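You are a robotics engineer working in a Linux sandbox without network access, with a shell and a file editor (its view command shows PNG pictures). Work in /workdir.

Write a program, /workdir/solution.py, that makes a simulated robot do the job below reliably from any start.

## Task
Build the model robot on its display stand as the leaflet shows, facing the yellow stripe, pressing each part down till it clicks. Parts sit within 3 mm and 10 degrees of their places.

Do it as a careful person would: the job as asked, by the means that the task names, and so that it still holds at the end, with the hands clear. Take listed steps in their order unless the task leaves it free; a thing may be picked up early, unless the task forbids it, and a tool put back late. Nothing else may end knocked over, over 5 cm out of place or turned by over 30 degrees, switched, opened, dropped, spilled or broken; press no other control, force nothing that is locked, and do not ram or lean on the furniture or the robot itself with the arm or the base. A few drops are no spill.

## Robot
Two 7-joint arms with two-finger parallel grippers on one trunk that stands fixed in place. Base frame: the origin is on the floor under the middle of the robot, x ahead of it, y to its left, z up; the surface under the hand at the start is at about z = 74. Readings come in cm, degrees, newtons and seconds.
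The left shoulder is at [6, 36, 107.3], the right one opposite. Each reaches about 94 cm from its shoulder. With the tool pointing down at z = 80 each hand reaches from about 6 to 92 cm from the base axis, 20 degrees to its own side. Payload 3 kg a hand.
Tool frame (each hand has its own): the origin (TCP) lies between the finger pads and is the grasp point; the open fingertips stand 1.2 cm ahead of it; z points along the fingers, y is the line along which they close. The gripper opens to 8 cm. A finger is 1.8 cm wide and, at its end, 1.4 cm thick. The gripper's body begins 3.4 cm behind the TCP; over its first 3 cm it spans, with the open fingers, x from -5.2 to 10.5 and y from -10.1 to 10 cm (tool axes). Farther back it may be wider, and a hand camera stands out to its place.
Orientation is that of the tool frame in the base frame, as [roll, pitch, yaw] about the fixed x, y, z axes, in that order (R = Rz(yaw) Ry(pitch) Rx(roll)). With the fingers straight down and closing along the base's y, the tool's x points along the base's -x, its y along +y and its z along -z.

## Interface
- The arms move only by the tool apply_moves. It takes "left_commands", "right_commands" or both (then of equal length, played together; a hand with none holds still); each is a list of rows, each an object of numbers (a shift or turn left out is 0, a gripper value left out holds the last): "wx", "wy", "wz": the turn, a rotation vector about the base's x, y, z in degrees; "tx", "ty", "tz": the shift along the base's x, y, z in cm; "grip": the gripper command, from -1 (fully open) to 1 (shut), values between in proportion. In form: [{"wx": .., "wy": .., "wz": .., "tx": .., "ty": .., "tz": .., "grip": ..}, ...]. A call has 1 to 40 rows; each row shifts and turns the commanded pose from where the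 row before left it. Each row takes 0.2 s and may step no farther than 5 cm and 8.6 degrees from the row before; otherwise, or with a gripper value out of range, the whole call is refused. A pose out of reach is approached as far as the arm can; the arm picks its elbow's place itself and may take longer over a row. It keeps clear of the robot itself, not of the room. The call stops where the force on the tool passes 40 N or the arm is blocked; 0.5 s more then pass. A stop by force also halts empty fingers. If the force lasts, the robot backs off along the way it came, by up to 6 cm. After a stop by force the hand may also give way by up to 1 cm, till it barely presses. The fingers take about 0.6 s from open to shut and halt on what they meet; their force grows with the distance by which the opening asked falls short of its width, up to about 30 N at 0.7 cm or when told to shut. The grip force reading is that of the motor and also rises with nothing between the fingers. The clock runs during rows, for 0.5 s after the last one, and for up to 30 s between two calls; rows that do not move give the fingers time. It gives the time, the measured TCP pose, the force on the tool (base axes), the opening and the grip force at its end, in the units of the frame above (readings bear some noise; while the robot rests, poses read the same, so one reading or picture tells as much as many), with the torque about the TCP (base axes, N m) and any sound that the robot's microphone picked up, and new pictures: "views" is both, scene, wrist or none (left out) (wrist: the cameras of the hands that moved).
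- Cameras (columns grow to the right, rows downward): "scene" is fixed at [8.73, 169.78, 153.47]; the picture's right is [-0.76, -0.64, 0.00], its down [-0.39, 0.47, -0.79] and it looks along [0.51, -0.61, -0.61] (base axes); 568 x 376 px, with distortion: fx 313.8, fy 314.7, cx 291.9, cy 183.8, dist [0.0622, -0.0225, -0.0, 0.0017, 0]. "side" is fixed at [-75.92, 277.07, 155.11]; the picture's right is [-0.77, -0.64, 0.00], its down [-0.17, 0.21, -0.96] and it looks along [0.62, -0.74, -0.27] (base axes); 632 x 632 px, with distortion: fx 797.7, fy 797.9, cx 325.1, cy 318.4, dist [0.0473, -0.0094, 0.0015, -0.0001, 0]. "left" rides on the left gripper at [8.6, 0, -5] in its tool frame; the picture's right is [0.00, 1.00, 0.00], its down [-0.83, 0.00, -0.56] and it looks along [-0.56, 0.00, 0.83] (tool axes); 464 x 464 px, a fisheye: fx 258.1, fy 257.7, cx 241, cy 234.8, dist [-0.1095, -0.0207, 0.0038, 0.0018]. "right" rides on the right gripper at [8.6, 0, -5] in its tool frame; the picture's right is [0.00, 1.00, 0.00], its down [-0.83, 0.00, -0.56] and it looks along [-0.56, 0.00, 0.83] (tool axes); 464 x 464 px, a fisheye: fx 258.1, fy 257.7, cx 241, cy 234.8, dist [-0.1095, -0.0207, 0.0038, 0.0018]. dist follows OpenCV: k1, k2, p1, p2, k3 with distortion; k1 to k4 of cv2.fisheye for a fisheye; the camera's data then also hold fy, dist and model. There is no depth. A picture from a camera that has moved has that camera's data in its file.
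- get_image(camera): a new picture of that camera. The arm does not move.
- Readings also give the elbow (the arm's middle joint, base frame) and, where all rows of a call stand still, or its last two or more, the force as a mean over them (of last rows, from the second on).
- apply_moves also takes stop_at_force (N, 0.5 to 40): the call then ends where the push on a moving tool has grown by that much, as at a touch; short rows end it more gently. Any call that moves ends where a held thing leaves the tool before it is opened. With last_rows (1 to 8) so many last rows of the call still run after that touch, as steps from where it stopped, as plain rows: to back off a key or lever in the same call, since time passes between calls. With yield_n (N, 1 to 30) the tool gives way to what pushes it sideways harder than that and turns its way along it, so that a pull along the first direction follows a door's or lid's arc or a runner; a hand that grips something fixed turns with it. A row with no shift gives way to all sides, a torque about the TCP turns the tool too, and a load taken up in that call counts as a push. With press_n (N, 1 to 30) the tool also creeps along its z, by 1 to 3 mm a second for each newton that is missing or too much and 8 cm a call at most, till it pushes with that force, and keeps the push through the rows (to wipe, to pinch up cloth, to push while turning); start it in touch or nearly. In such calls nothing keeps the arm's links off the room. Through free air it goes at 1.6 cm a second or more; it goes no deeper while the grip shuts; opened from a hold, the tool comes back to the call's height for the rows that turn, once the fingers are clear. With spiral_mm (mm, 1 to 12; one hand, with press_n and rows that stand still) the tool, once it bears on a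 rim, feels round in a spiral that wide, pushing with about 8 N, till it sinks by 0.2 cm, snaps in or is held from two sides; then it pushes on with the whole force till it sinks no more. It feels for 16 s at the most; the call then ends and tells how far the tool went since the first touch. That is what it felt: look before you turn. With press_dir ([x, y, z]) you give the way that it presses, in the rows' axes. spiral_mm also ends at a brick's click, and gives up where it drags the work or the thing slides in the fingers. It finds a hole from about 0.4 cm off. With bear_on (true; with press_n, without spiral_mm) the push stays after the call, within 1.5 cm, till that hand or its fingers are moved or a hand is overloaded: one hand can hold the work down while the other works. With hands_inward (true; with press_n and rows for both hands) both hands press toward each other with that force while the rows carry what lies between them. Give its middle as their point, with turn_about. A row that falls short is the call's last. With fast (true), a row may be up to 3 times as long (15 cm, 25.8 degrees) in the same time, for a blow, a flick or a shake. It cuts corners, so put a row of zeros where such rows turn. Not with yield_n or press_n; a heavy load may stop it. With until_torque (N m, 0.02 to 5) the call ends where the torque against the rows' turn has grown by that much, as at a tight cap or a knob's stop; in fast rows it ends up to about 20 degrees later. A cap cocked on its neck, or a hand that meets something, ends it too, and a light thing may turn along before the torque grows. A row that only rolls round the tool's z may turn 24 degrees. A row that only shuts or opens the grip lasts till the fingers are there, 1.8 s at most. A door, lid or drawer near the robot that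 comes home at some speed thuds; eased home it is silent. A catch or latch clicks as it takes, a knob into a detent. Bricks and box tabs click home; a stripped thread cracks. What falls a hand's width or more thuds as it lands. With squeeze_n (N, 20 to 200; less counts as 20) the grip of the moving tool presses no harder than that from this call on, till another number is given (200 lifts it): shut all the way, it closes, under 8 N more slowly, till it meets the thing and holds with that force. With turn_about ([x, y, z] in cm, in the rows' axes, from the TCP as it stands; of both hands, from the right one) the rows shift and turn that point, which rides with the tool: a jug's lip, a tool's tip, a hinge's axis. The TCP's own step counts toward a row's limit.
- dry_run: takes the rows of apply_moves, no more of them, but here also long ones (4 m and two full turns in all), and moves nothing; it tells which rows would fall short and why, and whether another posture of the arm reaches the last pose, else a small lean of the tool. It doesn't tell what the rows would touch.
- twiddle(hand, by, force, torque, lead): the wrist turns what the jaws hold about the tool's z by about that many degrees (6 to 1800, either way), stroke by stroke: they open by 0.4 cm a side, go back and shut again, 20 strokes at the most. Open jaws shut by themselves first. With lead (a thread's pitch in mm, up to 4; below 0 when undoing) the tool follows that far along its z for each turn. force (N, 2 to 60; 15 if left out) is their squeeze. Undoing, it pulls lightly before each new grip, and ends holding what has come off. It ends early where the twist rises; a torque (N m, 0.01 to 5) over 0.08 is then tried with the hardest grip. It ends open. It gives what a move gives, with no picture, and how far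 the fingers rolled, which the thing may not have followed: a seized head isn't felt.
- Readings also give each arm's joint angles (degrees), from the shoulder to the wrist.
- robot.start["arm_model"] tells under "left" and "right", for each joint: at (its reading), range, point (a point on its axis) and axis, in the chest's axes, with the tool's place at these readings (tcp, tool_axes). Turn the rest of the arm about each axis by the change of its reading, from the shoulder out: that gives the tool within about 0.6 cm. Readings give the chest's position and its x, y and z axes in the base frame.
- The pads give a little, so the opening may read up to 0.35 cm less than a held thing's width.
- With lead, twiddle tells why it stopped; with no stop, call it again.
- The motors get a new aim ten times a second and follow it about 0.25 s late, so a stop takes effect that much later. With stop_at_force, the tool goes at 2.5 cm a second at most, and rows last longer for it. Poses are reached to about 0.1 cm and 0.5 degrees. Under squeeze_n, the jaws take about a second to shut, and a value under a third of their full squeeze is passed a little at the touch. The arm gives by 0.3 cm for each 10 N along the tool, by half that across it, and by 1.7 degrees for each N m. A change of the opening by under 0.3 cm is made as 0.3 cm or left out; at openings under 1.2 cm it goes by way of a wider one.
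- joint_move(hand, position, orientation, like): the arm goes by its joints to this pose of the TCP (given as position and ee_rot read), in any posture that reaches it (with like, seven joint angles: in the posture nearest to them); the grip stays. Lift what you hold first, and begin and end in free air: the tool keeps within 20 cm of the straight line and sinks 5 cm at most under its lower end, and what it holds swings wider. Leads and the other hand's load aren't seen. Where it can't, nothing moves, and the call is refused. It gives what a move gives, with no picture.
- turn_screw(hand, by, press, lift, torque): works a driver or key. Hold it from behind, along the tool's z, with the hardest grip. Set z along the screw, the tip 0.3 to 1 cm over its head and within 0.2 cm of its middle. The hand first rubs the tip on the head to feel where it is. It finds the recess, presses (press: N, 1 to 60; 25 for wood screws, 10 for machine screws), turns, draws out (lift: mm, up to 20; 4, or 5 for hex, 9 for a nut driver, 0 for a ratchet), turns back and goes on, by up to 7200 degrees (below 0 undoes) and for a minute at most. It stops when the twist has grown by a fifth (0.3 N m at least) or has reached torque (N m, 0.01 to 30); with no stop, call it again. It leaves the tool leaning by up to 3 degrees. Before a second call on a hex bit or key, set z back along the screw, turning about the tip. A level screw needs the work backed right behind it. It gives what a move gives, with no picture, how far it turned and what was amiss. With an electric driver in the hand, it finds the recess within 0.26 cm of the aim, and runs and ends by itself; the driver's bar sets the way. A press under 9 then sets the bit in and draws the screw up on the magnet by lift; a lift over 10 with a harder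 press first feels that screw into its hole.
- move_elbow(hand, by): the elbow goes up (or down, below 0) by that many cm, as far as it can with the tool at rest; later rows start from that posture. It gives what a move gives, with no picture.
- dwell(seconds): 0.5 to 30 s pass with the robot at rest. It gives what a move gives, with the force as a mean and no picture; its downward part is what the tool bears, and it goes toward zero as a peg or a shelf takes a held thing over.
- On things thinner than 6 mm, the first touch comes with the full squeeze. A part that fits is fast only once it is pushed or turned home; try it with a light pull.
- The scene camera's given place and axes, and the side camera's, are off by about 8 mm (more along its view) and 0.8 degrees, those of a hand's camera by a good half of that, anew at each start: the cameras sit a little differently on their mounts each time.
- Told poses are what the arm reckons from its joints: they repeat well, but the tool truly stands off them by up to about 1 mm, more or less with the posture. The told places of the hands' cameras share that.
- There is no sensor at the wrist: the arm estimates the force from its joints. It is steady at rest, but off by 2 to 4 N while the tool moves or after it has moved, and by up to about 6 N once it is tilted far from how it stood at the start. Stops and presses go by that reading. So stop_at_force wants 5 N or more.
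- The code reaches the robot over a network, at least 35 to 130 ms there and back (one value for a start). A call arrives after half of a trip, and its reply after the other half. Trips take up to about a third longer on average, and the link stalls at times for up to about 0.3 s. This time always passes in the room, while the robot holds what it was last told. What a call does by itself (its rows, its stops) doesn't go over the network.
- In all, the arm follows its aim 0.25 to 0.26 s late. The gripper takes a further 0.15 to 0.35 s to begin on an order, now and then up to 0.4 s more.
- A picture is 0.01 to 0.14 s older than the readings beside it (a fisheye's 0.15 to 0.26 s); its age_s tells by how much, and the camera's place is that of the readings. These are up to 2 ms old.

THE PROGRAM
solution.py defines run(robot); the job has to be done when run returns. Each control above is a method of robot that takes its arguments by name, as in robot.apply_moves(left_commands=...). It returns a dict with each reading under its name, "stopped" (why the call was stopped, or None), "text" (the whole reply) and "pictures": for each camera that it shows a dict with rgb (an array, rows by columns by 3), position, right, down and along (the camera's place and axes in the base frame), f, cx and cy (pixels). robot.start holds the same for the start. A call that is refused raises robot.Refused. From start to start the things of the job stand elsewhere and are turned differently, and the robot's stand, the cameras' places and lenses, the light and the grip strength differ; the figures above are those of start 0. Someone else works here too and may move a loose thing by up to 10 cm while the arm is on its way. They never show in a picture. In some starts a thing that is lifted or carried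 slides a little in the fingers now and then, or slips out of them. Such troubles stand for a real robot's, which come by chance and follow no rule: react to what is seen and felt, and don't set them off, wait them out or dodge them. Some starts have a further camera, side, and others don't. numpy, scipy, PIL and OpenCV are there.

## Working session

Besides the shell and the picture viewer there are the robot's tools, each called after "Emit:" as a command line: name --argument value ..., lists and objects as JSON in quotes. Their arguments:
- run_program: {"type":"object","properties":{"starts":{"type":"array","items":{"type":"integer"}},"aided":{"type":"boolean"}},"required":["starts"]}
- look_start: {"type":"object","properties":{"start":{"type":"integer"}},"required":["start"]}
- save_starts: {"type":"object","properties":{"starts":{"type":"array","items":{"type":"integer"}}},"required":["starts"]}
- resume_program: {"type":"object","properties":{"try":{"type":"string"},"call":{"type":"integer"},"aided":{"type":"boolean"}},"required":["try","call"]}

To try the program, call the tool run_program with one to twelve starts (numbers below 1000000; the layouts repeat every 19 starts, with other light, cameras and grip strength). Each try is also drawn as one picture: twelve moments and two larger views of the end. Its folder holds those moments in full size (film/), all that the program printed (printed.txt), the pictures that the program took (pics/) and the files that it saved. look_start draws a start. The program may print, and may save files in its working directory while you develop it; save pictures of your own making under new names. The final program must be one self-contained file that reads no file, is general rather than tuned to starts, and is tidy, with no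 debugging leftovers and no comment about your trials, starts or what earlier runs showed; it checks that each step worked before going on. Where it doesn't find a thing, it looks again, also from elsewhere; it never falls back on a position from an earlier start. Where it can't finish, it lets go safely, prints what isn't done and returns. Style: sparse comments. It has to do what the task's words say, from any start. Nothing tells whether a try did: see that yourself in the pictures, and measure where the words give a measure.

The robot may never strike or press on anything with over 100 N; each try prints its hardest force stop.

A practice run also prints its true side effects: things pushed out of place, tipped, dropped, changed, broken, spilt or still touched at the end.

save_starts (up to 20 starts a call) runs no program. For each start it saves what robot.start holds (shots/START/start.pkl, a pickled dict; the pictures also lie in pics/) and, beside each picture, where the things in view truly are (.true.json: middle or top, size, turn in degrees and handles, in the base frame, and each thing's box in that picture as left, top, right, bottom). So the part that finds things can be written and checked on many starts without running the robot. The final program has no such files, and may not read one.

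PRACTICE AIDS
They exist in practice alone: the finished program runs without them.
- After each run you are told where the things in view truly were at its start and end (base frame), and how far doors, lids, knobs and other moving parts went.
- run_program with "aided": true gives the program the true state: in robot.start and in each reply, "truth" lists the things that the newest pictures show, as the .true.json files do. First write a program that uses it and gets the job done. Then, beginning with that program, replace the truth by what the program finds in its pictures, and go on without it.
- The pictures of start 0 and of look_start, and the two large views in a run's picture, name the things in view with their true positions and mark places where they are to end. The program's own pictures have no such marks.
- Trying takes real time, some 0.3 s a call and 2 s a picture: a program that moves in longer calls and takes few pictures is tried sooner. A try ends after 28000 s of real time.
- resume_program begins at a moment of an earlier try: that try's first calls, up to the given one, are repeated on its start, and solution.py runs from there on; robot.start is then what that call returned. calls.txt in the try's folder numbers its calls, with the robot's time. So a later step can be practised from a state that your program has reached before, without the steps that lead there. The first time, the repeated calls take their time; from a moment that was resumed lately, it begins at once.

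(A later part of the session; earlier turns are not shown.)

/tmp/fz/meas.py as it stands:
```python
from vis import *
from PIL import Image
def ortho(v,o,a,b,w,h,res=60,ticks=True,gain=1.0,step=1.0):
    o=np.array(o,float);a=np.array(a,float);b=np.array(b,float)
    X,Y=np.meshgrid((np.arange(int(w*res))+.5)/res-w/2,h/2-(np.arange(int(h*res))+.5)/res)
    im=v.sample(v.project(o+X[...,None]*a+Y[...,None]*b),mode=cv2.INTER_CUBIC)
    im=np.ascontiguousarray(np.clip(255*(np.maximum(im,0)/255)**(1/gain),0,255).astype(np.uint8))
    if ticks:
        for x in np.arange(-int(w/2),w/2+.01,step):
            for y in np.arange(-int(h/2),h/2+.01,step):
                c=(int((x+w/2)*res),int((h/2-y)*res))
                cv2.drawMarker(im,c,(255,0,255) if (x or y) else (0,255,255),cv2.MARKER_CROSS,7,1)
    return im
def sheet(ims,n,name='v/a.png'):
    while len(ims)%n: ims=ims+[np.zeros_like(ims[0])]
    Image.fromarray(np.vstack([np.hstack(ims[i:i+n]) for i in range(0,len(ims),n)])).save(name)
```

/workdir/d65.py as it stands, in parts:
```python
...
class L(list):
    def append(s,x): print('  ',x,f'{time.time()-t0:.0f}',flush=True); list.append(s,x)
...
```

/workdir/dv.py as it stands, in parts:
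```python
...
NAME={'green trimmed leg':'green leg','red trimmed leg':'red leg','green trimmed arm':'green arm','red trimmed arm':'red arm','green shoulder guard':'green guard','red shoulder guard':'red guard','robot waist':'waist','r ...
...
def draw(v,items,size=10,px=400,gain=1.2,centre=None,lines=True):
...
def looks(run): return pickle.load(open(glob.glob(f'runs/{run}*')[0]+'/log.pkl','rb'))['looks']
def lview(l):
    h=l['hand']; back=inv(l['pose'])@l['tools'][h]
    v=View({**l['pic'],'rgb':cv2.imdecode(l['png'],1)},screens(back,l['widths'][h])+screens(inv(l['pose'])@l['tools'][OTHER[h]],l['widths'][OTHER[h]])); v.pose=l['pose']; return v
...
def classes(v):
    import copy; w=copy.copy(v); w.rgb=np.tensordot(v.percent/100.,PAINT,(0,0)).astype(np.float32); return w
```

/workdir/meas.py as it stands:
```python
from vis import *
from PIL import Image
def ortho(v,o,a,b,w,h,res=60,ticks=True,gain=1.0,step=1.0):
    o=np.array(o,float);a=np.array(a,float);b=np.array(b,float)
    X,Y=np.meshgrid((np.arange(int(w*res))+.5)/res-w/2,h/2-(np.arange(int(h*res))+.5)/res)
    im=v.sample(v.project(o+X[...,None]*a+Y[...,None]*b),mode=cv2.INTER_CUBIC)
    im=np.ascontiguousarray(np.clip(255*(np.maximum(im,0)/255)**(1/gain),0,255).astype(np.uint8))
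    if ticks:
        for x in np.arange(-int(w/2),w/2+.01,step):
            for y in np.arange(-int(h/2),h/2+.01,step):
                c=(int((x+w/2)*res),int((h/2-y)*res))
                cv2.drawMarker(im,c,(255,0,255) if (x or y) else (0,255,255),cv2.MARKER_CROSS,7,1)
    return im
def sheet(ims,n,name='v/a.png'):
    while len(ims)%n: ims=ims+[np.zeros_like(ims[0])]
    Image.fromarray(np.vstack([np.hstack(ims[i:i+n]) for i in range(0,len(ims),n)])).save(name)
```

```bash
cd /workdir; cat sv.py; cat dv.py; cat src/c_vision.py
```

```text
# sv.py RUN size px n n n  : overlay pictures (size 0 = whole picture)
from dv import *
L=looks(sys.argv[1]); size=float(sys.argv[2]); px=int(sys.argv[3]); ims=[]
for a in sys.argv[4:]:
    n=int(a.rstrip('r').split(':')[0]); l=L[n]; v=lview(l); items=scene(l)
    if size==0: ims.append(cv2.resize(v.rgb.astype(np.uint8),(px,px),interpolation=cv2.INTER_CUBIC)); continue
    c=None
    if ':' in a:
        k=a.rstrip('r').split(':')[1].replace('_',' ')
        c=l['tools'][l['hand']][:3,3] if k=='tcp' else apply(l['stand'],np.array([0,0,float(k[1:])])) if k[0]=='z' else apply(l['parts'][k],SHAPES[k].middle)
    c=apply(items[0][1],items[0][0].middle) if c is None else c
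    items=[(s,T) for s,T in items if norm(apply(T,s.middle)-c)<size+s.radius]
    ims.append(draw(v,items,size,px,centre=c,lines=not a.endswith('r')))
sheet(ims,max(1,min(len(ims),1400//px)))
import sys,pickle,time,glob; sys.path.insert(0,'src')
from importlib import import_module
globals().update({k:v for k,v in vars(import_module(sorted(glob.glob("src/[a-z]_*.py"))[-1][4:-3])).items() if not k.startswith("__")})
from meas import sheet
np.set_printoptions(precision=2,suppress=True,linewidth=170)
NAME={'green trimmed leg':'green leg','red trimmed leg':'red leg','green trimmed arm':'green arm','red trimmed arm':'red arm','green shoulder guard':'green guard','red shoulder guard':'red guard','robot waist':'waist','robot chest':'chest','robot backpack':'backpack','robot head':'head','yellow beacon':'beacon','robot shield':'shield','robot mallet':'mallet','display stand':'stand'}
RUNS=['011_start19','011_start21','010_start22','011_start23','011_start24','011_start25','011_start26','011_start27']
PAINT=np.uint8([(20,20,20),(128,128,128),(255,255,255),(255,140,0),(220,0,0),(0,180,0),(255,255,0),(0,220,220),(140,90,50),(40,70,160)])
def draw(v,items,size=10,px=400,gain=1.2,centre=None,lines=True):
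    c=apply(items[0][1],items[0][0].middle) if centre is None else np.array(centre); o=v.eye; d=unit(c-o)
    u=np.cross(d,Z)
    if norm(u)<.3: u=-v.pose[:3,0]; u=u-d*(u@d)
    u=unit(u); w=np.cross(u,d)
    a,b=np.meshgrid((np.arange(px)+.5)/px-.5,.5-(np.arange(px)+.5)/px)
    im=v.sample(v.rgb,v.project(c+size*(a[...,None]*u+b[...,None]*w)),cv2.INTER_CUBIC)
    im=np.ascontiguousarray(np.clip(255*(np.maximum(im,0)/255)**(1/gain),0,255).astype(np.uint8))
    for sh,T in items if lines else ():
        i=sh.outline(apply(inv(T),o))[0]
        for k in i:
            P=apply(T,sh.points[k]+np.outer([-.25,.25],sh.along[k])*sh.length[k])
            Q=o+(P-o)*((c-o)@d/np.maximum((P-o)@d,.1))[:,None]-c
            q=np.c_[(Q@u/size+.5)*px,(.5-Q@w/size)*px]
            cv2.line(im,tuple(map(int,np.round(q[0]*16-8))),tuple(map(int,np.round(q[1]*16-8))),(255,0,255),1,cv2.LINE_AA,4)
    return im
def mkview(l):
    mount=inv(l['told'])@camera_pose(l['pic'])
    return View(l['pic'],screens(inv(mount),l['width']))
def loadcal(run,tags=None):
    L,mat=pickle.load(open(f'runs/{run}/cal3.pkl','rb'))
    if tags: L=[l for l in L if NAME.get(l['tag'],l['tag']) in tags]
    for l in L:
        l['v']=mkview(l); l['v'].pose=l['T']; l['tr']={NAME.get(t['name'],t['name']):t for t in l['truth']}
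    return L,mat
def looks(run): return pickle.load(open(glob.glob(f'runs/{run}*')[0]+'/log.pkl','rb'))['looks']
def lview(l):
    h=l['hand']; back=inv(l['pose'])@l['tools'][h]
    v=View({**l['pic'],'rgb':cv2.imdecode(l['png'],1)},screens(back,l['widths'][h])+screens(inv(l['pose'])@l['tools'][OTHER[h]],l['widths'][OTHER[h]])); v.pose=l['pose']; return v
def scene(l):
    items=[]
    if l.get('held'): items.append((SHAPES[l['held'][0]],l['held'][1]))
    else: items+=[(SHAPES[L[0]],l['tools'][h]@L[1]) for h,L in l['load'].items() if L]
    if l['stand'] is not None:
        items.append((model(l['built']),l['stand'])); items+=[(SHAPES[n],T) for n,T in l['parts'].items()]
    return items
class Fake:
    Refused=ValueError; start={}
    def dry_run(s,**k): return {'text':''}
def states(run): return pickle.load(open(glob.glob(f'runs/{run}*')[0]+'/states.pkl','rb'))
def state(run,call):
    S=states(run); call=max(c for c in S if c<=call)
    S=pickle.loads(S[call]); new=lambda c,d:(o:=c.__new__(c),vars(o).update(d))[0]
    rig=new(Rig,S['rig']); rig.robot=Fake(); rig.state=S['state']; rig.chain={h:new(Chain,S['chain'][h]) for h in HANDS}; rig.load={h:L and Load(*L) for h,L in S['load'].items()}
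    B=new(Builder,S['builder']); B.rig=rig; B.desk=new(Desk,S['desk']); B.desk.fixtures=Boxes(*B.desk.fixtures); B.desk.misses=[]; B.desk.clutter=getattr(B.desk,'clutter',np.zeros((0,2))); B.doubts=getattr(B,'doubts',{}); B.pops=getattr(B,'pops',0); B.desk.leaflet=Boxes(*(a[8:9] for a in B.desk.fixtures)); rig.heard=tuple(re.findall('snap|pop',str(rig.heard))); B.desk.fixtures=joined(boxes(ROOM,B.desk.mat),Boxes(*(a[8:] for a in B.desk.fixtures))); return B
def why(rig,hand,goal,obstacles):
    start,chain=rig.tool(hand),rig.chain[hand]; obstacles=joined(obstacles,rig.standing(OTHER[hand]))
    print('from',start[:3,3],start[:3,2],start[:3,0],'to',goal[:3,3],goal[:3,2],goal[:3,0],'\nq',rig.joints(hand),*chain.inverse(start[None]),'goal',*chain.inverse(goal[None]))
    for turns in rig.turnings(hand,start,goal):
        poses=Roadmap(turns,0,0); poses=poses.leg(*poses.ends); q,room=chain.inverse(poses); body=rig.body(hand,poses,q)
        print('room',room.round().astype(int)); print('gap',gaps(body,obstacles,2.).round(1))
    for ray in (-start[:3,2],Z,X,-X,Y,-Y):
        poses=shift(np.outer((0,1.5,3,4.5,6),ray))@start; q,room=chain.inverse(poses); body=rig.body(hand,poses,q)
        each=[gaps(Boxes(body.pose[2:3,j:j+1],body.half[2:3,j:j+1]),obstacles,2.)[0] for j in range(body.pose.shape[1])]
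        print(ray,room.round(),gaps(body,obstacles,2.).round(1),'box',np.argmin(each),q[2].round())
def first(run):
    L=looks(run); B=state(run,min(states(run))); L=[l for l in L[1:] if l['stand'] is None]; V=[lview(l) for l in L]
    for v,l in zip(V,L): v.pose=B.rig.base[l['hand']]@v.told@B.rig.fix[l['hand']]; pin(v,B.desk.mat)
    tr={}
    for l in L: tr.update({NAME.get(t['name'],t['name']):t for t in l['truth'] or ()})
    return V,B,tr
def classes(v):
    import copy; w=copy.copy(v); w.rgb=np.tensordot(v.percent/100.,PAINT,(0,0)).astype(np.float32); return w
from b_shapes import *


# ---------------------------------------------------------------- pictures

# Colour class, then mean and spread of log(R / G), log(B / G) and log(G), each relative to the mat.
PALETTE = np.array([
    (DARK, .26, -.22, -.85, .08, .09, .35), (DARK, .27, -.23, -.3, .05, .05, .25),
    (GREY, .25, -.23, -.3, .06, .06, .27), (GREY, .25, -.22, .25, .045, .05, .25),
    (WHITE, .32, -.35, .35, .045, .05, .27), (WHITE, .3, -.33, .85, .045, .05, .22),
    (ORANGE, .76, -.93, -.37, .07, .19, .3), (ORANGE, .74, -1, .33, .07, .19, .28),
    (RED, 1.15, -.24, -.9, .22, .11, .3), (RED, 1.15, -.31, -.3, .22, .09, .3),
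    (GREEN, -.28, -.68, -.3, .18, .13, .3), (GREEN, -.32, -.72, .28, .13, .11, .27),
    (YELLOW, .45, -1.2, .25, .06, .2, .33), (YELLOW, .42, -1.17, .75, .05, .2, .22), (TEAL, -.6, -.23, -.05, .27, .07, .35),
    (WOOD, .53, -.58, -.26, .045, .06, .3), (WOOD, .48, -.52, .42, .055, .08, .28),
    (BLUE, 0, 0, -.25, .05, .05, .3), (BLUE, 0, 0, .05, .045, .045, .22), (BLUE, .04, -.06, .4, .05, .05, .25)])


def camera_pose(picture):
    u, _, v = np.linalg.svd(np.array([picture[k] for k in ('right', 'down', 'along')], float).T)
    return frame(u @ v, picture['position'])


def bluish(rgb):
    r, g, b = np.moveaxis(rgb, -1, 0)
    return (b > 1.3 * r) & (b > 1.08 * g) & (g > 1.1 * r) & (b > 25)


class View:
    """A hand camera's picture. percent holds, for each pixel, the share of each colour class."""

    def __init__(self, picture, screens=()):
        self.pose = self.told = camera_pose(picture)
        self.focal, self.centre = np.array([picture['f'], picture['fy']]), np.array([picture['cx'], picture['cy']])
        self.bend = np.r_[np.array(picture['dist'], float)[::-1], 1]
        self.rgb = picture['rgb'].astype(np.float32)
        self.screens = list(screens)
        mat = self.rgb[bluish(self.rgb)]
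        tone = np.log(cv2.GaussianBlur(self.rgb, (0, 0), .6) + 8)
        tone -= np.log((np.median(mat, 0) if len(mat) > 3000 else (55, 85, 120)) + np.float32(8))
        tone = np.stack([tone[..., 0] - tone[..., 1], tone[..., 2] - tone[..., 1], tone[..., 1]], -1)
        odds = np.zeros((BLUE + 1,) + self.rgb.shape[:2], np.float32)
        for colour, *numbers in PALETTE:
            mean, spread = np.float32(numbers).reshape(2, 3)
            odds[int(colour)] += (1 + (((tone - mean) / spread) ** 2).sum(-1) / 8) ** -5.5 / spread.prod()
        odds /= odds.sum(0) + .02
        odds[[DARK, GREY, YELLOW]] += .3 * odds[[GREY, DARK, WOOD]]
        self.percent = np.uint8(100 * odds + .5)

    @property
    def eye(self):
        return self.pose[:3, 3]

    def project(self, points, pose=None):
        pose = self.pose if pose is None else pose
        local = (points - pose[:3, 3]) @ pose[:3, :3]
        radial = norm(local[..., :2]) + 1e-9
        theta = np.arctan2(radial, local[..., 2])
        bent = theta * np.polyval(self.bend, np.minimum(theta ** 2, 2))
        return local[..., :2] * (bent / radial)[..., None] * self.focal + self.centre

    def inside(self, pixels):
        limit = np.array(self.rgb.shape[1::-1]) - 6
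        return (norm(pixels - self.centre) < .9 * self.focal[0]) & ((pixels > 5) & (pixels < limit)).all(-1)

    def sample(self, image, pixels, mode=cv2.INTER_LINEAR):
        flat = pixels.reshape(-1, 2).astype(np.float32)
        padded = np.vstack([flat, np.zeros((512 - len(flat) % 512, 2), np.float32)]).reshape(-1, 512, 2)
        values = cv2.remap(image, padded, None, mode).reshape((-1,) + image.shape[2:])
        return values[:len(flat)].reshape(pixels.shape[:-1] + image.shape[2:])

    def odds(self, colours, pixels):
        """The odds that the pixels have one of these colours."""
        return sum(self.sample(self.percent[colour], pixels) / np.float32(100) for colour in colours)

    def share(self, colours, pixels):
        """The odds of each pixel's own colour class."""
        height, width = self.rgb.shape[:2]
        stacked = np.clip(pixels, 0, (width - 1, height - 1)) + colours[..., None] * (0, height)
        return self.sample(self.percent.reshape(-1, width), stacked) / 100

    def evidence(self, colours, pixels):
        return np.log((self.share(colours, pixels) + .03) / .2)

    def clear(self, points, bodies=()):
        """Which points are in the picture with no hand or given body, as (shape, pose), in front of them."""
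        free = self.inside(self.project(points))
        for shape, T in [(s, self.pose @ local) for s, local in self.screens] + list(bodies):
            local = inv(T)
            eye = apply(local, self.eye)
            free[free] = shape.cast(eye, apply(local, points[free]) - eye)[0] > .995
        return free


# ---------------------------------------------------------------- the mat's grid

def grid_samples():
    along_x = lattice(np.arange(-11, 12, 2), np.arange(-42, 43, 2), [0.])
    along_y = lattice(np.arange(-10, 11, 2), np.arange(-43, 44, 2), [0.])
    along = np.vstack([np.tile(X, (len(along_x), 1)), np.tile(Y, (len(along_y), 1))])
    points = np.vstack([along_x, along_y])
    return np.vstack([points - .4 * along, points + .4 * along]), np.vstack([along, along])


GRID, GRID_ALONG = grid_samples()


def grid_marks(view, mat, reach):
    """Points of the mat's lines, the pixels where the lines are seen near them, and the lines' normals."""
    points, along = apply(mat, GRID), GRID_ALONG @ mat[:3, :3].T
    across, pixels = np.cross(along, Z), view.project(points)
    tangent = (view.project(points + .01 * along) - pixels) * 100
    normal = unit(tangent[:, ::-1] * (1, -1))
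    scale = (normal * (view.project(points + .01 * across) - pixels)).sum(1) * 100
    i = np.flatnonzero(view.inside(pixels) & (np.abs(scale) > 5) & (norm(tangent) > 4))
    steps, window, rank = np.arange(-reach - .3, reach + .301, .025), np.arange(25), np.arange(len(i))
    strip = (points[i, None, None] + across[i, None, None] * steps[:, None, None]
             + along[i, None, None] * np.array([[-.25], [0], [.25]]))
    colour = view.sample(view.rgb, view.project(strip)).mean(2)
    light = ndimage.gaussian_filter1d(colour[..., 1], 2, axis=1)
    ridge = light[:, 12:-12] - np.maximum(light[:, :-24], light[:, 24:])
    j = ridge.argmax(1)
    before, after, height = colour[rank, j], colour[rank, j + 24], ridge[rank, j]
    bump = light[rank[:, None], j[:, None] + window]
    bump = bump - bump[:, :1] - (bump[:, -1:] - bump[:, :1]) * window / 24
    bump = np.maximum(bump - .35 * bump.max(1, keepdims=True), 0)
    offset = steps[j] + .025 * (bump * window).sum(1) / (bump.sum(1) + 1e-6)
    good = (bluish(before) & bluish(after) & (height > .12 * before[:, 1] + 2)
            & (np.abs(before - after)[:, 1] < .6 * height) & (j > 0) & (j < ridge.shape[1] - 1))
    i = i[good]
    return GRID[i], view.project(points[i] + across[i] * offset[good, None]), normal[i]


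def misses(view, marks, T, pose=None):
    """Pixels by which the marked points of a body at T miss their lines."""
    return ((view.project(apply(T, marks[0]), pose) - marks[1]) * marks[2]).sum(1)


def pin(view, mat):
    """Corrects the camera's pose by the grid."""
    start, stiffness = view.pose, np.repeat([60, 1e5], 3)
    for reach in (.45, .25):
        marks = grid_marks(view, mat, reach)
        if len(marks[0]) > 30:
            view.pose = view.pose @ twist(solve(lambda x: misses(view, marks, mat, view.pose @ twist(x)), 6, .5,
                                                stiffness, pull=lambda x: untwist(inv(start) @ view.pose @ twist(x))))


# ---------------------------------------------------------------- fitting shapes

GAMMA = 1.8  # blur acts on the light, not on the pixel values


def edge_marks(view, shape, T, reach, bodies=()):
    """Outline points of a shape, the pixels where edges of fitting colours lie near them, and weighted normals."""
    i, out, inner, outer = shape.outline(apply(inv(T), view.eye))
    points, out = apply(T, shape.points[i]), out @ T[:3, :3].T
    keep = (inner != outer) & view.clear(points + .12 * out, bodies) & view.clear(points - .12 * out, bodies)
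    i, points, out, inner, outer = (a[keep] for a in (i, points, out, inner, outer))
    pixels = view.project(points)
    tangent = (view.project(points + .01 * shape.along[i] @ T[:3, :3].T) - pixels) * 100
    span, tangent = shape.length[i] * norm(tangent), unit(tangent)
    normal = tangent[:, ::-1] * (1, -1)
    normal *= np.sign((normal * (view.project(points + .01 * out) - pixels)).sum(1))[:, None]
    steps, rank = np.arange(-reach - 3, reach + 3.01, .5), np.arange(len(i))
    strip = pixels[:, None] + normal[:, None] * steps[:, None]
    colour = view.sample(view.rgb, strip[:, :, None] + tangent[:, None, None] * [[-1], [0], [1]], cv2.INTER_CUBIC).mean(2)
    light = (np.maximum(colour, 0) + 4) ** GAMMA
    slope = norm(ndimage.gaussian_filter1d(light, 1.2, axis=1, order=1) * light.mean(1, keepdims=True) ** (1 / GAMMA - 1))
    own = view.share(inner[:, None], strip) - (outer >= 0)[:, None] * view.share(outer[:, None], strip)
    drop = np.clip(ndimage.correlate1d(own, np.r_[[.25] * 4, [0] * 5, [-.25] * 4], axis=1), 0, 1)
    peak = (slope >= np.roll(slope, 1, 1)) & (slope >= np.roll(slope, -1, 1))
    merit = peak * slope / (slope + 8) * (drop + .12)
    j = (merit * np.exp(-.4 * (steps / reach) ** 2))[:, 6:-6].argmax(1) + 6
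    a, b, c = (slope[rank, j + k] for k in (-1, 0, 1))
    offset = steps[j] + .5 * np.clip(.5 * (a - c) / np.minimum(a - 2 * b + c, -1e-6), -1, 1)
    weight = merit[rank, j] * span / 3
    return shape.points[i], pixels + normal * offset[:, None], normal * np.sqrt(weight)[:, None], span / 3


def fit(views, shape, T, reaches=(7, 5, 3, 2, 1.5), bodies=(), slack=(1, 1, 1, 20, 20, 20), axes=np.eye(4), anchor=None):
    """Fits a shape's pose to pictures. slack is how far (cm, degrees) it may be off its anchor, in the given axes."""
    anchor = T if anchor is None else anchor
    pivot = placed(axes, apply(anchor, shape.middle))
    stiffness, back = (np.array(slack) * np.repeat([1, np.pi / 180], 3)) ** -2., inv(pivot)
    for reach in reaches:
        marks = [edge_marks(view, shape, T, reach, bodies) for view in views]

        def moved(x):
            return pivot @ twist(x) @ back @ T

        def residual(x):
            pose = moved(x)
            return np.concatenate([misses(view, m, pose) for view, m in zip(views, marks)])

        T = moved(solve(residual, 6, reach / 5, stiffness, 2, lambda x: untwist(back @ moved(x) @ inv(anchor) @ pivot)))
    return T


class Likeness(namedtuple('Likeness', 'quality edges size')):
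    @property
    def score(self):
        return (self.quality - .2) * self.size


def likeness(views, shape, T, bodies=()):
    """How well a shape's colours and edges agree with the pictures. Small solids count for more than their area."""
    count = len(shape.solids)
    colour, area = np.zeros(count), np.full(count, 1e-6)
    edges = length = 1e-6
    for view in views:
        eye = apply(inv(T), view.eye)
        ticks = np.linspace(-1.05, 1.05, 48) * shape.radius
        spots = apply(placed(swing(Z, eye - shape.middle), shape.middle), lattice(ticks, ticks, [0.]))
        depth, which, _ = shape.cast(eye, spots - eye)
        hit = np.isfinite(depth)
        points = apply(T, eye + (spots - eye)[hit] * depth[hit, None])
        free = view.clear(points, bodies)
        which, cell = which[hit][free], (ticks[1] - ticks[0]) ** 2 / len(views)
        colour += np.bincount(which, view.evidence(shape.colours[which], view.project(points[free])), count) * cell
        area += np.bincount(which, minlength=count) * cell
        marks = edge_marks(view, shape, T, 1.5, bodies)
        weight = norm(marks[2]) ** 2
        edges += (weight * np.exp(-misses(view, marks, T) ** 2 / (weight + 1e-9))).sum()
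        length += marks[3].sum()
    size = np.sqrt(area).sum()
    return Likeness((colour / np.sqrt(area)).sum() / size / 3 + edges / length, edges / length, size)


# ---------------------------------------------------------------- finding things on the desk

CELL, LEVEL, BARE = .3, .4, BLUE + 1


class Sweep:
    """Evidence for each colour at each place and height over a stretch of the desk, from several pictures."""

    def __init__(self, views, low, high, ground, bodies=(), cell=CELL):
        self.cell = cell
        xs, ys = (np.arange(a - 10, b + 10, cell) for a, b in zip(low, high))
        self.places = lattice(xs, ys, [0.])
        self.places[:, 2] = ground(self.places)
        self.stride = len(ys)
        self.volume = np.zeros((BARE + 1, 20, len(self.places)), np.float32)
        count = np.full(self.volume.shape[1:], .05, np.float32)
        for view in views:
            i = np.flatnonzero(angle(view.eye - self.places, Z) < 58)
            i = i[view.clear(self.places[i] + Z, bodies)]
            weight = np.float32(unit(view.eye - self.places[i])[:, 2] ** 4)
            pixels = np.float32([view.project(self.places[i] + level * LEVEL * Z) for level in range(20)])
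            for colour in range(WOOD):
                self.volume[colour][:, i] += weight * view.odds([colour], pixels)
            count[:, i] += weight
            self.volume[BARE, 0, i] = np.maximum(self.volume[BARE, 0, i], view.odds([WOOD, BLUE], pixels[0]))
        for layer in self.volume[:WOOD]:
            layer[:] = np.log((layer / count + .04) / .2) - .6 * self.volume[BARE, 0]
        self.volume[BARE] -= 1
        self.trust = np.float32(((self.places[:, :2] >= low) & (self.places[:, :2] <= high)).all(1))

    def cover(self, things, height, trust=0):
        """Rules out, or trusts less, the places that these boxes take up at a height over the ground."""
        for T, half in zip(*things):
            i = np.flatnonzero(norm(self.places - T[:3, 3]) < norm(half) + 1)
            self.trust[i[(np.abs(apply(inv(T), self.places[i] + height * Z)) < half).all(1)]] *= trust

    def guesses(self, name, count, leaning=False):
        """The likeliest distinct poses of a part at rest, spread over its ways to rest."""
        shape, found = SHAPES[name], []
        flat, size = self.volume.ravel(), len(self.places)
        signs = self.volume[np.unique(shape.colours), 2:14].max((0, 1)).reshape(-1, self.stride) > .5
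        cells = np.flatnonzero(self.trust * ndimage.maximum_filter(signs, int(shape.radius / 2 / self.cell) * 2 + 1).ravel())
        for way, (rest, points, colours, weights) in enumerate(templates(name, leaning) if len(cells) else ()):
            for yaw in np.arange(0, 360, 15):
                spot = np.rint(apply(turn(Z, yaw), points) / (self.cell, self.cell, LEVEL)).astype(int)
                index = (colours * 20 + np.minimum(spot[:, 2], 19)) * size + spot[:, 0] * self.stride + spot[:, 1]
                rough = flat[index[::4] + cells[:, None]] @ weights[::4] * self.trust[cells]
                best = cells[np.argsort(-rough)[:400]]
                scores = flat[index + best[:, None]] @ weights * self.trust[best]
                for _ in range(3):
                    k = scores.argmax()
                    found.append([scores[k], way, shift(self.places[best[k]]) @ turn(Z, yaw) @ rest])
                    scores[norm(self.places[best] - self.places[best[k]]) < 2.5] = -np.inf
        chosen = []
        while len(chosen) < count and (found := [f for f in found if f[0] > 0]):
            _, way, T = max(found, key=lambda f: f[0])
            chosen.append(T)
            middle = apply(T, shape.middle)
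            for f in found:
                distance = norm(apply(f[2], shape.middle) - middle)
                sameness = int(distance < 1.5) + (f[1] == way) + 2 * (distance < 9 and len(chosen) > 4)
                f[0] *= 0 if distance < 1.5 and alike(name, T, f[2], 1.5, 40) else .93 ** sameness
        return chosen


def alike(name, A, B, distance, degrees):
    """Whether two poses of a part are near the same, its symmetry aside."""
    turned = np.degrees(norm(untwist(inv(A) @ B @ symmetries(name))[:, 3:])).min()
    return turned < degrees and apart(A, B, SHAPES[name].middle)[0] < distance


@lru_cache(None)
def templates(name, leaning):
    """For each way a part can rest: its top's points with their colours, and a ring of bare desk round it."""
    found = []
    for rest in leanings(name) if leaning else rests(name, -5 if name == 'beacon' else 4):
        shape = SHAPES[name]
        step = shape.radius / 11
        ticks = np.arange(-14, 15) * step
        above = lattice(ticks, ticks, [20.])
        depth, which, _ = shape.cast(apply(inv(rest), above), np.tile(-rest[2, :3], (len(above), 1)))
        top = np.isfinite(depth)
        ring = np.abs(ndimage.distance_transform_edt(~top.reshape(29, 29)).ravel() - 2) < .5
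        above[:, 2] = np.where(top, 20 - depth, 0)
        keep = top | ring
        colours = np.where(top, shape.colours[which], BARE)[keep]
        found.append((rest, above[keep], colours, np.float32(step / np.sqrt(np.bincount(colours)[colours]))))
    return found


def settled(views, shape, T, bodies=()):
    """The nearest views that show a shape, and its pose fitted to them from a rough guess."""
    middle = apply(T, shape.middle)
    seeing = [view for view in views if view.clear(middle[None], bodies)[0] and angle(view.eye - middle, Z) < 60]
    seeing = sorted(seeing, key=lambda view: norm(view.eye - middle))[:3]
    if seeing:
        coarse = 200 / norm(seeing[0].eye - middle)
        T = fit(seeing, shape, T, (coarse * .8, coarse * .6, coarse * .4, 3, 2, 1.5), bodies, (1, 1, .3, 12, 12, 20))
    return seeing, T


# ---------------------------------------------------------------- calibration

MAT_TOP, MAT_THICKNESS = 74.8, .8


def spot_stand(views, low, high, shape=SHAPES['stand']):
    """The pose of the stand, with what is built on it, or None."""
    best, least = None, .45
    for T in Sweep(views, low, high, lambda points: MAT_TOP, cell=.6).guesses('stand', 3):
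        seeing, T = settled(views, shape, T)
        quality = likeness(seeing, shape, T).quality
        if quality > least:
            best, least = T, quality
    return best


def calibrate_by_stand(views, stands):
    """The camera's place on its mount and the stand's pose, from the stand as each view sees it."""
    corners = SHAPES['stand'].corners
    seen = [view.project(apply(T, corners)) for view, T in zip(views, stands)]
    start = placed(turn(Z, heading(stands[0])), [*np.mean(stands, 0)[:2, 3], MAT_TOP + 1.4])

    def residual(x):
        points = apply(start @ twist(np.r_[x[6:9], 0, 0, x[9]]), corners)
        return np.concatenate([(view.project(points, view.told @ twist(x[:6])) - pixels).ravel()
                               for view, pixels in zip(views, seen)])

    x = solve(residual, 10, 4, np.array([5, 5, 2, 1e5, 1e5, 1e5, 0, 0, 100, 0]), 8)
    return twist(x[:6]), start @ twist(np.r_[x[6:9], 0, 0, x[9]])


def desk_map(views, places, colours):
    """The mean odds of some colours at places on the desk."""
    total = count = 1e-6
    for view in views:
        weight = view.clear(places) * unit(view.eye - places)[:, 2] ** 4
        total = total + weight * view.odds(colours, view.project(places))
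        count = count + weight
    return total / count * (count > .02)


def find_mat(views, stand):
    xs, ys = np.arange(-32, 28, .2), np.arange(-64, 64, .2)
    places = lattice(xs, ys, [-1.4]) + stand[:3, 3]
    blue = ndimage.binary_opening((desk_map(views, places, [BLUE]) > .5).reshape(len(xs), -1), iterations=2)
    labels, count = ndimage.label(ndimage.binary_closing(blue, iterations=3))
    points = places[labels.ravel() == np.bincount(labels.ravel(), minlength=2)[1:].argmax() + 1]
    if len(points) < 10000:
        raise Trouble('the mat is not in view')
    centre, size, degrees = cv2.minAreaRect(np.float32(points[:, :2]))
    return placed(turn(Z, (degrees + 45) % 90 - 45), [*centre, stand[2, 3] - 1.4])


def calibrate_by_grid(views, fix, mat):
    """Refines the camera's place on its mount, and the mat's pose as this arm tells it."""
    for reach, stiffness in ((.7, 300), (.5, 30), (.3, 1), (.3, 1)):
        for view in views:
            view.pose = view.told @ fix
        marks = [grid_marks(view, mat, reach) for view in views]

        def residual(x):
            return np.concatenate([misses(view, m, mat @ twist(x[6:]), view.pose @ twist(x[:6]))
                                   for view, m in zip(views, marks)])

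        x = solve(residual, 12, 1 + 3 * reach, np.array([1, 1, 1, 1e3, 1e3, 1e3, 0, 0, 10, 1e5, 1e5, 0]) * stiffness)
        fix, mat = fix @ twist(x[:6]), mat @ twist(x[6:])
    return fix, mat
```

```bash
cd /workdir; export OMP_NUM_THREADS=1; cat > d80.py <<'E'
from dv import *
# d80.py RUN part size px n n n : crops round the true place, with class maps
L=looks(sys.argv[1]); name=sys.argv[2].replace('_',' '); size=float(sys.argv[3]); px=int(sys.argv[4]); A=[];B=[]; tr=None
for k,l in enumerate(L):
    for t in l['truth'] or ():
        if NAME.get(t['name'])==name: tr=t
    if str(k) in sys.argv[5:]:
        v=lview(l); A.append(draw(v,[],size,px,centre=tr['centre'],gain=1)); B.append(draw(classes(v),[],size,px,centre=tr['centre'],gain=1)); print(k,tr['centre'],v.eye)
sheet(A+B,len(A))
E
python3 d80.py 034_start138 beacon 6 200 92 93 100 101 102 113 155; cp v/a.png v/b.png; python3 d80.py 034_start139 beacon 10 280 85 86 87 90 113
```

```text
92 [60.1, -25.5, 74.9] [ 53.14 -25.59  90.31]
93 [60.1, -25.5, 74.9] [ 66.13 -34.63  87.91]
100 [60.1, -25.5, 74.9] [ 52.04 -26.01  91.86]
101 [60.1, -25.5, 74.9] [ 66.48 -35.83  89.38]
102 [60.1, -25.5, 74.9] [ 58.46 -25.69  88.92]
113 [60.1, -25.5, 74.9] [ 64.44 -32.23  91.93]
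155 [60.1, -25.5, 74.9] [ 58.99 -25.1   89.2 ]
85 [66.9, -25.8, 74.7] [ 60.55 -22.19  90.61]
86 [66.9, -25.8, 74.7] [ 66.99 -36.78  88.08]
87 [66.9, -25.8, 74.7] [ 56.58 -23.74  83.68]
90 [66.9, -25.8, 74.7] [ 58.45 -24.51  85.71]
113 [66.9, -25.8, 74.7] [ 56.56 -23.7   83.53]
```

View /workdir/v/b.png

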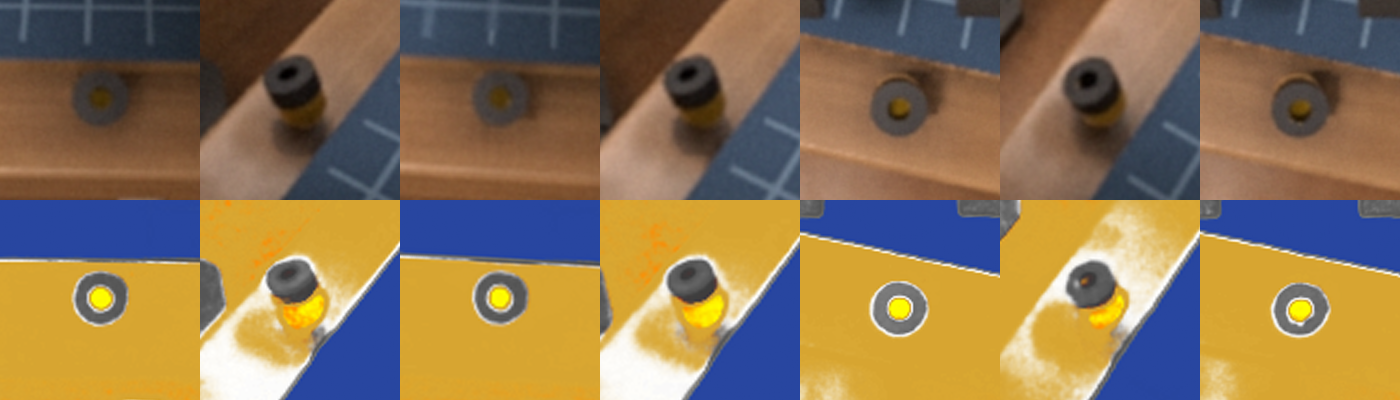

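View /workdir/v/a.png

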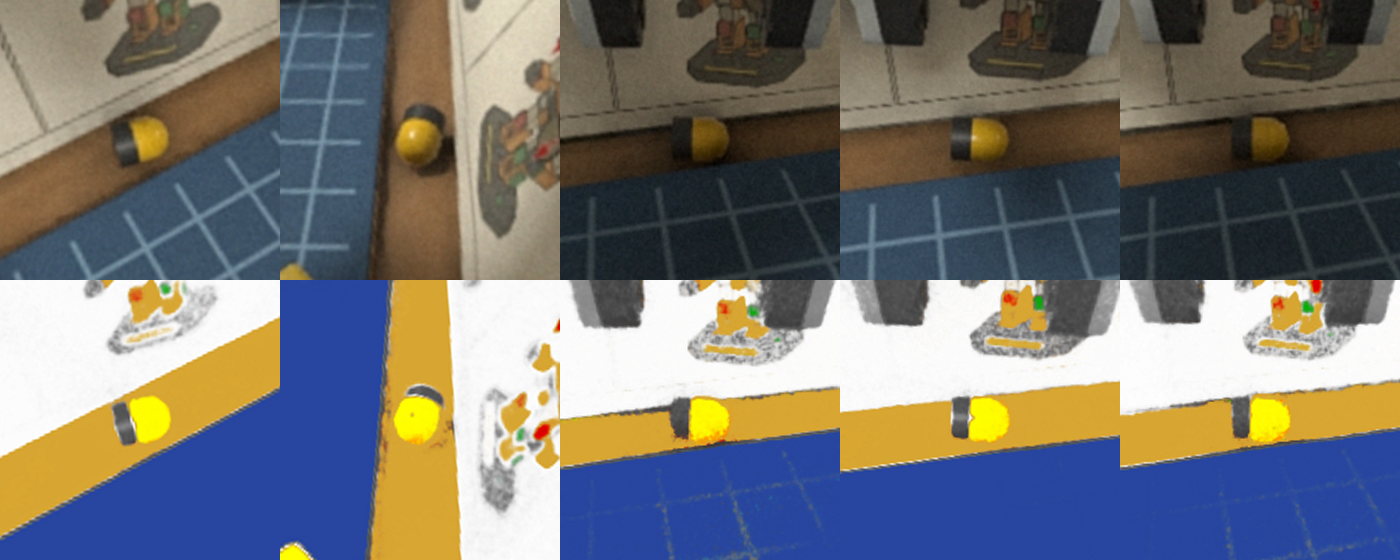

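```bash
cd /workdir; export OMP_NUM_THREADS=1; cat src/b_shapes.py; sed -n '545,550p;561,566p' runs/034_start139/calls.txt | cut -c1-260; cat d64.py
```

```text
from a_geo import *


# ---------------------------------------------------------------- shapes

DARK, GREY, WHITE, ORANGE, RED, GREEN, YELLOW, TEAL, WOOD, BLUE = range(10)
Solid = namedtuple('Solid', 'colour corners rounded')


def block(colour, x0, x1, y0, y1, z0, z1, radius=0.):
    low, high = np.array([x0, y0, z0], float), np.array([x1, y1, z1], float)
    bevel = np.minimum(.586 * radius, .45 * (high - low))
    signs = lattice(*[(-1, 1)] * 3)
    corners = np.vstack([(low + high) / 2 + signs * ((high - low) / 2 - bevel * (1 - e)) for e in np.eye(3)])
    return Solid(colour, np.unique(corners.round(6), axis=0), radius > 0)


def rod(colour, u, v, *rings, axis=2):
    """A round solid through rings of (place along the axis, radius)."""
    a = np.arange(16) * np.pi / 8
    corners = np.vstack([np.c_[u + r * np.cos(a), v + r * np.sin(a), np.full(16, w)] for w, r in rings])
    return Solid(colour, np.roll(corners, (axis + 1) % 3, 1), True)


def slab(colour, outline, w0, w1, axis=2):
    corners = np.array([(u, v, w) for u, v in outline for w in (w0, w1)], float)
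    return Solid(colour, np.roll(corners, (axis + 1) % 3, 1), False)


def peg(x, y, z):
    return block(GREY, x - .33, x + .33, y - .33, y + .33, z, z + .68)


def red_twin(solids):
    return [Solid(RED if s.colour == GREEN else s.colour, s.corners * (-1, 1, 1), s.rounded) for s in solids]


class Shape:
    """A body made of convex solids, with points along its edges."""

    def __init__(self, solids, step=.2):
        self.solids, planes, edges = solids, [], []
        for index, solid in enumerate(solids):
            hull = ConvexHull(solid.corners)
            faces = hull.equations
            planes.append(faces[np.unique(faces.round(4) + 0., axis=0, return_index=True)[1]])
            for face, neighbours in enumerate(hull.neighbors):
                for k, other in enumerate(neighbours):
                    if other > face and faces[face, :3] @ faces[other, :3] < .999:
                        a, b = solid.corners[np.delete(hull.simplices[face], k)]
                        count = max(1, round(norm(b - a) / step))
                        rest = (*unit(b - a), *faces[face, :3], *faces[other, :3], norm(b - a) / count, index)
                        edges += [(*(a + (b - a) * (i + .5) / count), *rest) for i in range(count)]
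        self.points, self.along, self.face_a, self.face_b, rest = np.split(np.array(edges), (3, 6, 9, 12), 1)
        self.length, self.owner = rest[:, 0], rest[:, 1].astype(int)
        self.planes = planes
        self.colours = np.array([s.colour for s in solids])
        self.rounded = np.array([s.rounded for s in solids])
        self.bounds = np.array([np.c_[s.corners.min(0), s.corners.max(0)].ravel() for s in solids])
        self.corners = np.vstack([s.corners for s in solids])
        self.middle = (self.corners.min(0) + self.corners.max(0)) / 2
        self.radius = norm(self.corners - self.middle).max()

    def cast(self, origin, rays):
        """Where the rays first hit, in ray lengths (inf for a miss), which solid, and its normal there."""
        origin = np.broadcast_to(origin, rays.shape)
        depth, which, normal = np.full(len(rays), np.inf), np.zeros(len(rays), int), np.zeros((len(rays), 3))
        rays = np.where(np.abs(rays) < 1e-9, 1e-9, rays)
        for index, (planes, bounds) in enumerate(zip(self.planes, self.bounds)):
            a, b = (bounds[0::2] - origin) / rays, (bounds[1::2] - origin) / rays
            i = np.flatnonzero(np.minimum(a, b).max(1) < np.minimum(np.maximum(a, b).min(1), depth))
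            if len(i):
                slope = rays[i] @ planes[:, :3].T + 1e-12
                t = -(origin[i] @ planes[:, :3].T + planes[:, 3]) / slope
                entry, leave = np.where(slope < 0, t, -np.inf), np.where(slope < 0, np.inf, t).min(1)
                near = entry.max(1)
                hit = (near <= leave) & (near > 0) & (near < depth[i])
                depth[i[hit]], which[i[hit]], normal[i[hit]] = near[hit], index, planes[entry[hit].argmax(1), :3]
        return depth, which, normal

    def outline(self, eye):
        """Edge points seen from the eye: their indices, outward directions, and the colours in and out (-1: none)."""
        rays = self.points - eye
        a, b = (rays * self.face_a).sum(1) < 0, (rays * self.face_b).sum(1) < 0
        i = np.flatnonzero(a != b)
        rays = rays[i]
        out = unit(np.cross(self.along[i], rays))
        out *= np.sign((out * (self.face_a[i] + self.face_b[i])).sum(1) + 1e-9)[:, None]
        depth, which, _ = self.cast(eye, np.vstack([rays - .015 * out, rays + .01 * out, rays + .08 * out]))
        depth, which = depth.reshape(3, -1), which.reshape(3, -1)
        seen = np.isfinite(depth[0]) & (which[0] == self.owner[i]) & (depth[1] > 1 - .06 / norm(rays))
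        beyond = np.where(np.isfinite(depth[2]), self.colours[which[2]], -1)
        return i[seen], out[seen], self.colours[which[0]][seen], beyond[seen]


def plinth(inset, z):
    corners = [(7 - inset, 3.5 - .4 * inset), (4.5 - .4 * inset, 6 - inset)]
    return [(x * a, y * b, z) for x, y in corners for a in (-1, 1) for b in (-1, 1)]


LEG = [block(DARK, -1.38, 1.38, -3, 1.76, 0, 1.2, .12), block(ORANGE, -1.26, 1.26, -1.27, 1.45, 1.2, 4.57, .3),
       block(WHITE, -.87, .87, -.87, 1.07, 4.57, 6.78, .25), peg(0, 0, 6.8),
       block(ORANGE, -1.1, 1.1, -2.92, -1.75, 1.2, 1.36, .1), block(GREEN, -.88, .88, -1.8, -1.25, 3.24, 4.98, .2),
       block(GREEN, 1.25, 1.77, -.6, 1.06, 1.82, 3.8, .15)]
ARM = [block(GREY, -.7, 3.1, -.98, .98, 0, 1.3, .1), peg(1.87, 0, 1.3), block(WHITE, 1.31, 2.89, -.78, .78, -2.75, 0, .15),
       block(ORANGE, 1.05, 3.15, -3.15, 1.15, -4.55, -2.78, .2), block(GREEN, .97, 3.23, -3.78, -3.13, -4.57, -2.75, .05),
       block(DARK, 1.25, 2.95, -5.58, -3.82, -4.45, -2.9, .1), peg(2.07, -4.7, -2.9)]
GUARD = [block(GREEN, -1.37, 1.37, -1.47, 1.47, 0, 1.56, .3), block(WHITE, -.9, .9, -1, 1, 1.56, 1.62)]
SOLIDS = {
    'stand': [Solid(DARK, np.array(plinth(.15, -1.4) + plinth(0, -1.22) + plinth(0, -.18) + plinth(.15, 0)), True),
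              block(GREEN, 4, 5.2, -.8, .8, 0, .03), block(RED, -5.2, -4, -.8, .8, 0, .03),
              block(YELLOW, -4, 4, -5.5, -4.3, 0, .03), peg(2.1, 0, 0), peg(-2.1, 0, 0)],
    'green leg': LEG, 'red leg': red_twin(LEG),
    'waist': [block(GREY, -3.17, 3.17, -1.38, 1.58, 0, 1.69, .2), peg(0, 0, 1.7),
              block(ORANGE, -.75, .75, -1.76, -1.38, .18, 1.6, .1), block(WHITE, 1.22, 2.78, -1.49, -1.38, .4, 1.4, .05),
              block(WHITE, -2.78, -1.22, -1.49, -1.38, .4, 1.4, .05)],
    'chest': [block(DARK, -1.8, 1.8, -1.4, 1.4, 0, 1.2, .1), block(ORANGE, -2.47, 2.47, -1.87, 1.57, 1.2, 4.37, .35),
              peg(0, 0, 4.4), block(GREEN, 2.47, 4.3, -.89, .89, 1.9, 2.68, .08), peg(3.43, 0, 2.7),
              block(RED, -4.3, -2.47, -.89, .89, 1.9, 2.68, .08), peg(-3.43, 0, 2.7),
              block(GREY, -.88, .88, 1.4, 3.5, .5, 1.3, .08), peg(0, 2.8, 1.3),
              block(TEAL, -1.2, 1.2, -1.98, -1.87, 2.31, 3.73)],
    'backpack': [block(GREY, -1.87, 1.87, -1, 1, 0, 3.16, .15), block(YELLOW, -.7, .7, 1, 1.11, .78, 2.56),
                 rod(DARK, 1.1, .12, (3.16, .58), (4.56, .58)), rod(DARK, -1.1, .12, (3.16, .58), (4.56, .58))],
    'green arm': ARM, 'red arm': red_twin(ARM),
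    'head': [block(WHITE, -1.46, 1.46, -1.37, 1.37, 0, 2.57, .25), rod(GREY, 0, 0, (2.57, .3), (3.12, .3)),
             rod(ORANGE, 0, 1.42, (1.46, .6), (1.59, .6), axis=0), rod(ORANGE, 0, 1.42, (-1.59, .6), (-1.46, .6), axis=0),
             block(TEAL, -1.18, 1.18, -1.47, -1.37, 1.12, 1.95)],
    'beacon': [rod(DARK, 0, 0, (0, .8), (.72, .8)), rod(YELLOW, 0, 0, (.72, .78), (1.3, .78), (1.7, .58), (1.97, .25))],
    'green guard': GUARD, 'red guard': red_twin(GUARD),
    'shield': [block(GREY, -.77, .77, -1.1, .7, 0, 1.38, .08),
               slab(WHITE, [(2.97, -1.98), (2.97, 1.98), (-1.55, 1.98), (-3.05, 1), (-3.05, -1), (-1.55, -1.98)], -1.5, -1.1, axis=1)],
    'mallet': [block(DARK, -.68, .68, -.68, .68, 0, 1.38, .08), rod(GREY, 0, 0, (1.38, .32), (4.02, .32)),
               block(YELLOW, -.78, .78, -1.47, 1.47, 4.02, 5.57, .12)],
}
SHAPES = {name: Shape(solids) for name, solids in SOLIDS.items()}

# The leaflet's order, with each part's socket in the stand's frame.
SEATS = {'green leg': (2.1, 0, 0), 'red leg': (-2.1, 0, 0), 'waist': (0, 0, 6.8), 'chest': (0, 0, 8.5),
         'backpack': (0, 2.8, 9.8), 'green arm': (3.43, 0, 11.2), 'red arm': (-3.43, 0, 11.2), 'head': (0, 0, 12.9),
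         'beacon': (0, 0, 15.5), 'green guard': (5.3, 0, 12.5), 'red guard': (-5.3, 0, 12.5),
         'mallet': (-5.5, -4.7, 8.3), 'shield': (5.5, -4.7, 8.3)}

# A push far from the model's middle would prise its waist off. The free hand takes that load at one of
# these spots, propping the model up (1) or holding its other side down (-1).
BRACES = {'green arm': [(-3.4, 0, 11.88, -1), (-1.8, 0, 12.87, -1)], 'red arm': [(5.3, 0, 13.18, -1)],
          'green guard': [(6.53, 0, 6.65, 1), (-5.3, 0, 13.18, -1)], 'red guard': [(-6.53, 0, 6.65, 1), (5.3, 0, 14.12, -1)],
          'shield': [(6.38, -4.9, 6.75, 1), (6.38, -4.5, 6.75, 1), (6.66, -3.6, 6.63, 1)],
          'mallet': [(-6.38, -5.1, 6.75, 1), (-5.93, -5.58, 6.75, 1), (-6.38, -4.5, 6.75, 1)]}
UNBRACED = 4  # how far from the middle a push may do without a brace


def lever(name):
    return norm(SEATS[name][:2])


def symmetries(name):
    period = {'beacon': 15, 'mallet': 180, 'green guard': 180, 'red guard': 180}.get(name, 360)
    return turn(Z, np.arange(0, 360, period))


@lru_cache(None)
def rests(name, steadiness):
    """The poses on the plane z = 0, with the middle over the origin, from which a part takes so many degrees to tip."""
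    shape = SHAPES[name]
    volumes = [ConvexHull(solid.corners).volume for solid in shape.solids]
    centre = np.average([solid.corners.mean(0) for solid in shape.solids], 0, volumes)
    hull = ConvexHull(shape.corners)
    found = []
    for face in hull.equations[np.argsort(-(hull.equations @ np.r_[centre, 1]))]:
        foot = centre - (face @ np.r_[centre, 1]) * face[:3]
        touching = shape.corners[shape.corners @ face[:3] + face[3] > -.01]
        T = swing(face[:3], -Z)
        edges = ConvexHull(apply(T, touching)[:, :2]).equations
        steady = np.degrees(np.arctan2(-(edges @ np.r_[apply(T, foot)[:2], 1]).max(), norm(centre - foot)))
        twins = symmetries(name)[:, :3, :3] @ -face[:3]
        if steady > steadiness and all(angle(twins, U[2, :3]).min() > 20 for U in found):
            found.append(shift([*-apply(T, shape.middle)[:2], -face[3]]) @ T)
    return found if name != 'stand' else [shift(1.4 * Z)]


def leanings(name):
    """Poses of all tilts with one corner on the plane z = 0, as of a part that has fallen against another."""
    shape, k = SHAPES[name], np.arange(72) + .5
    tilts = turn(Y, np.degrees(np.arccos(1 - k / 36))) @ turn(Z, 137.5 * k)
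    return [shift([*-apply(T, shape.middle)[:2], -apply(T, shape.corners)[:, 2].min()]) @ T for T in tilts]
545 868.0 s move_elbow
546 868.1 s get_image
547 869.6 s apply_moves
548 872.4 s apply_moves
549 874.1 s apply_moves
550 875.7 s apply_moves
561 908.4 s move_elbow
562 908.5 s get_image
563 910.0 s apply_moves
564 912.2 s apply_moves
565 913.8 s apply_moves
566 913.9 s dry_run
# d64.py RUN... : redo the first search, compare with truth
from dv import *
for run in sys.argv[1:]:
    V,B,tr=first(run); d=B.desk=Desk(V,B.desk.mat,B.desk.stand); t=time.time(); B.sort_out(V,0); out={}
    for n in SEATS:
        if n not in d.parts: out[n]=None; continue
        T=d.parts.pop(n); off=norm(apply(T,SHAPES[n].middle)-tr[n]['centre']); q=d.weigh(n,T,settled(V,SHAPES[n],T)[0]).quality; d.parts[n]=T
        if off>.4 or q<.6: out[n]=(round(float(off),1),round(float(q),2))
    print(run,round(time.time()-t),out,'foot',apply(inv(d.mat),apply(d.leaflet.pose[0],-d.leaflet.half[0]))[0].round(1),d.leaflet.half[0][1].round(),flush=True)
```

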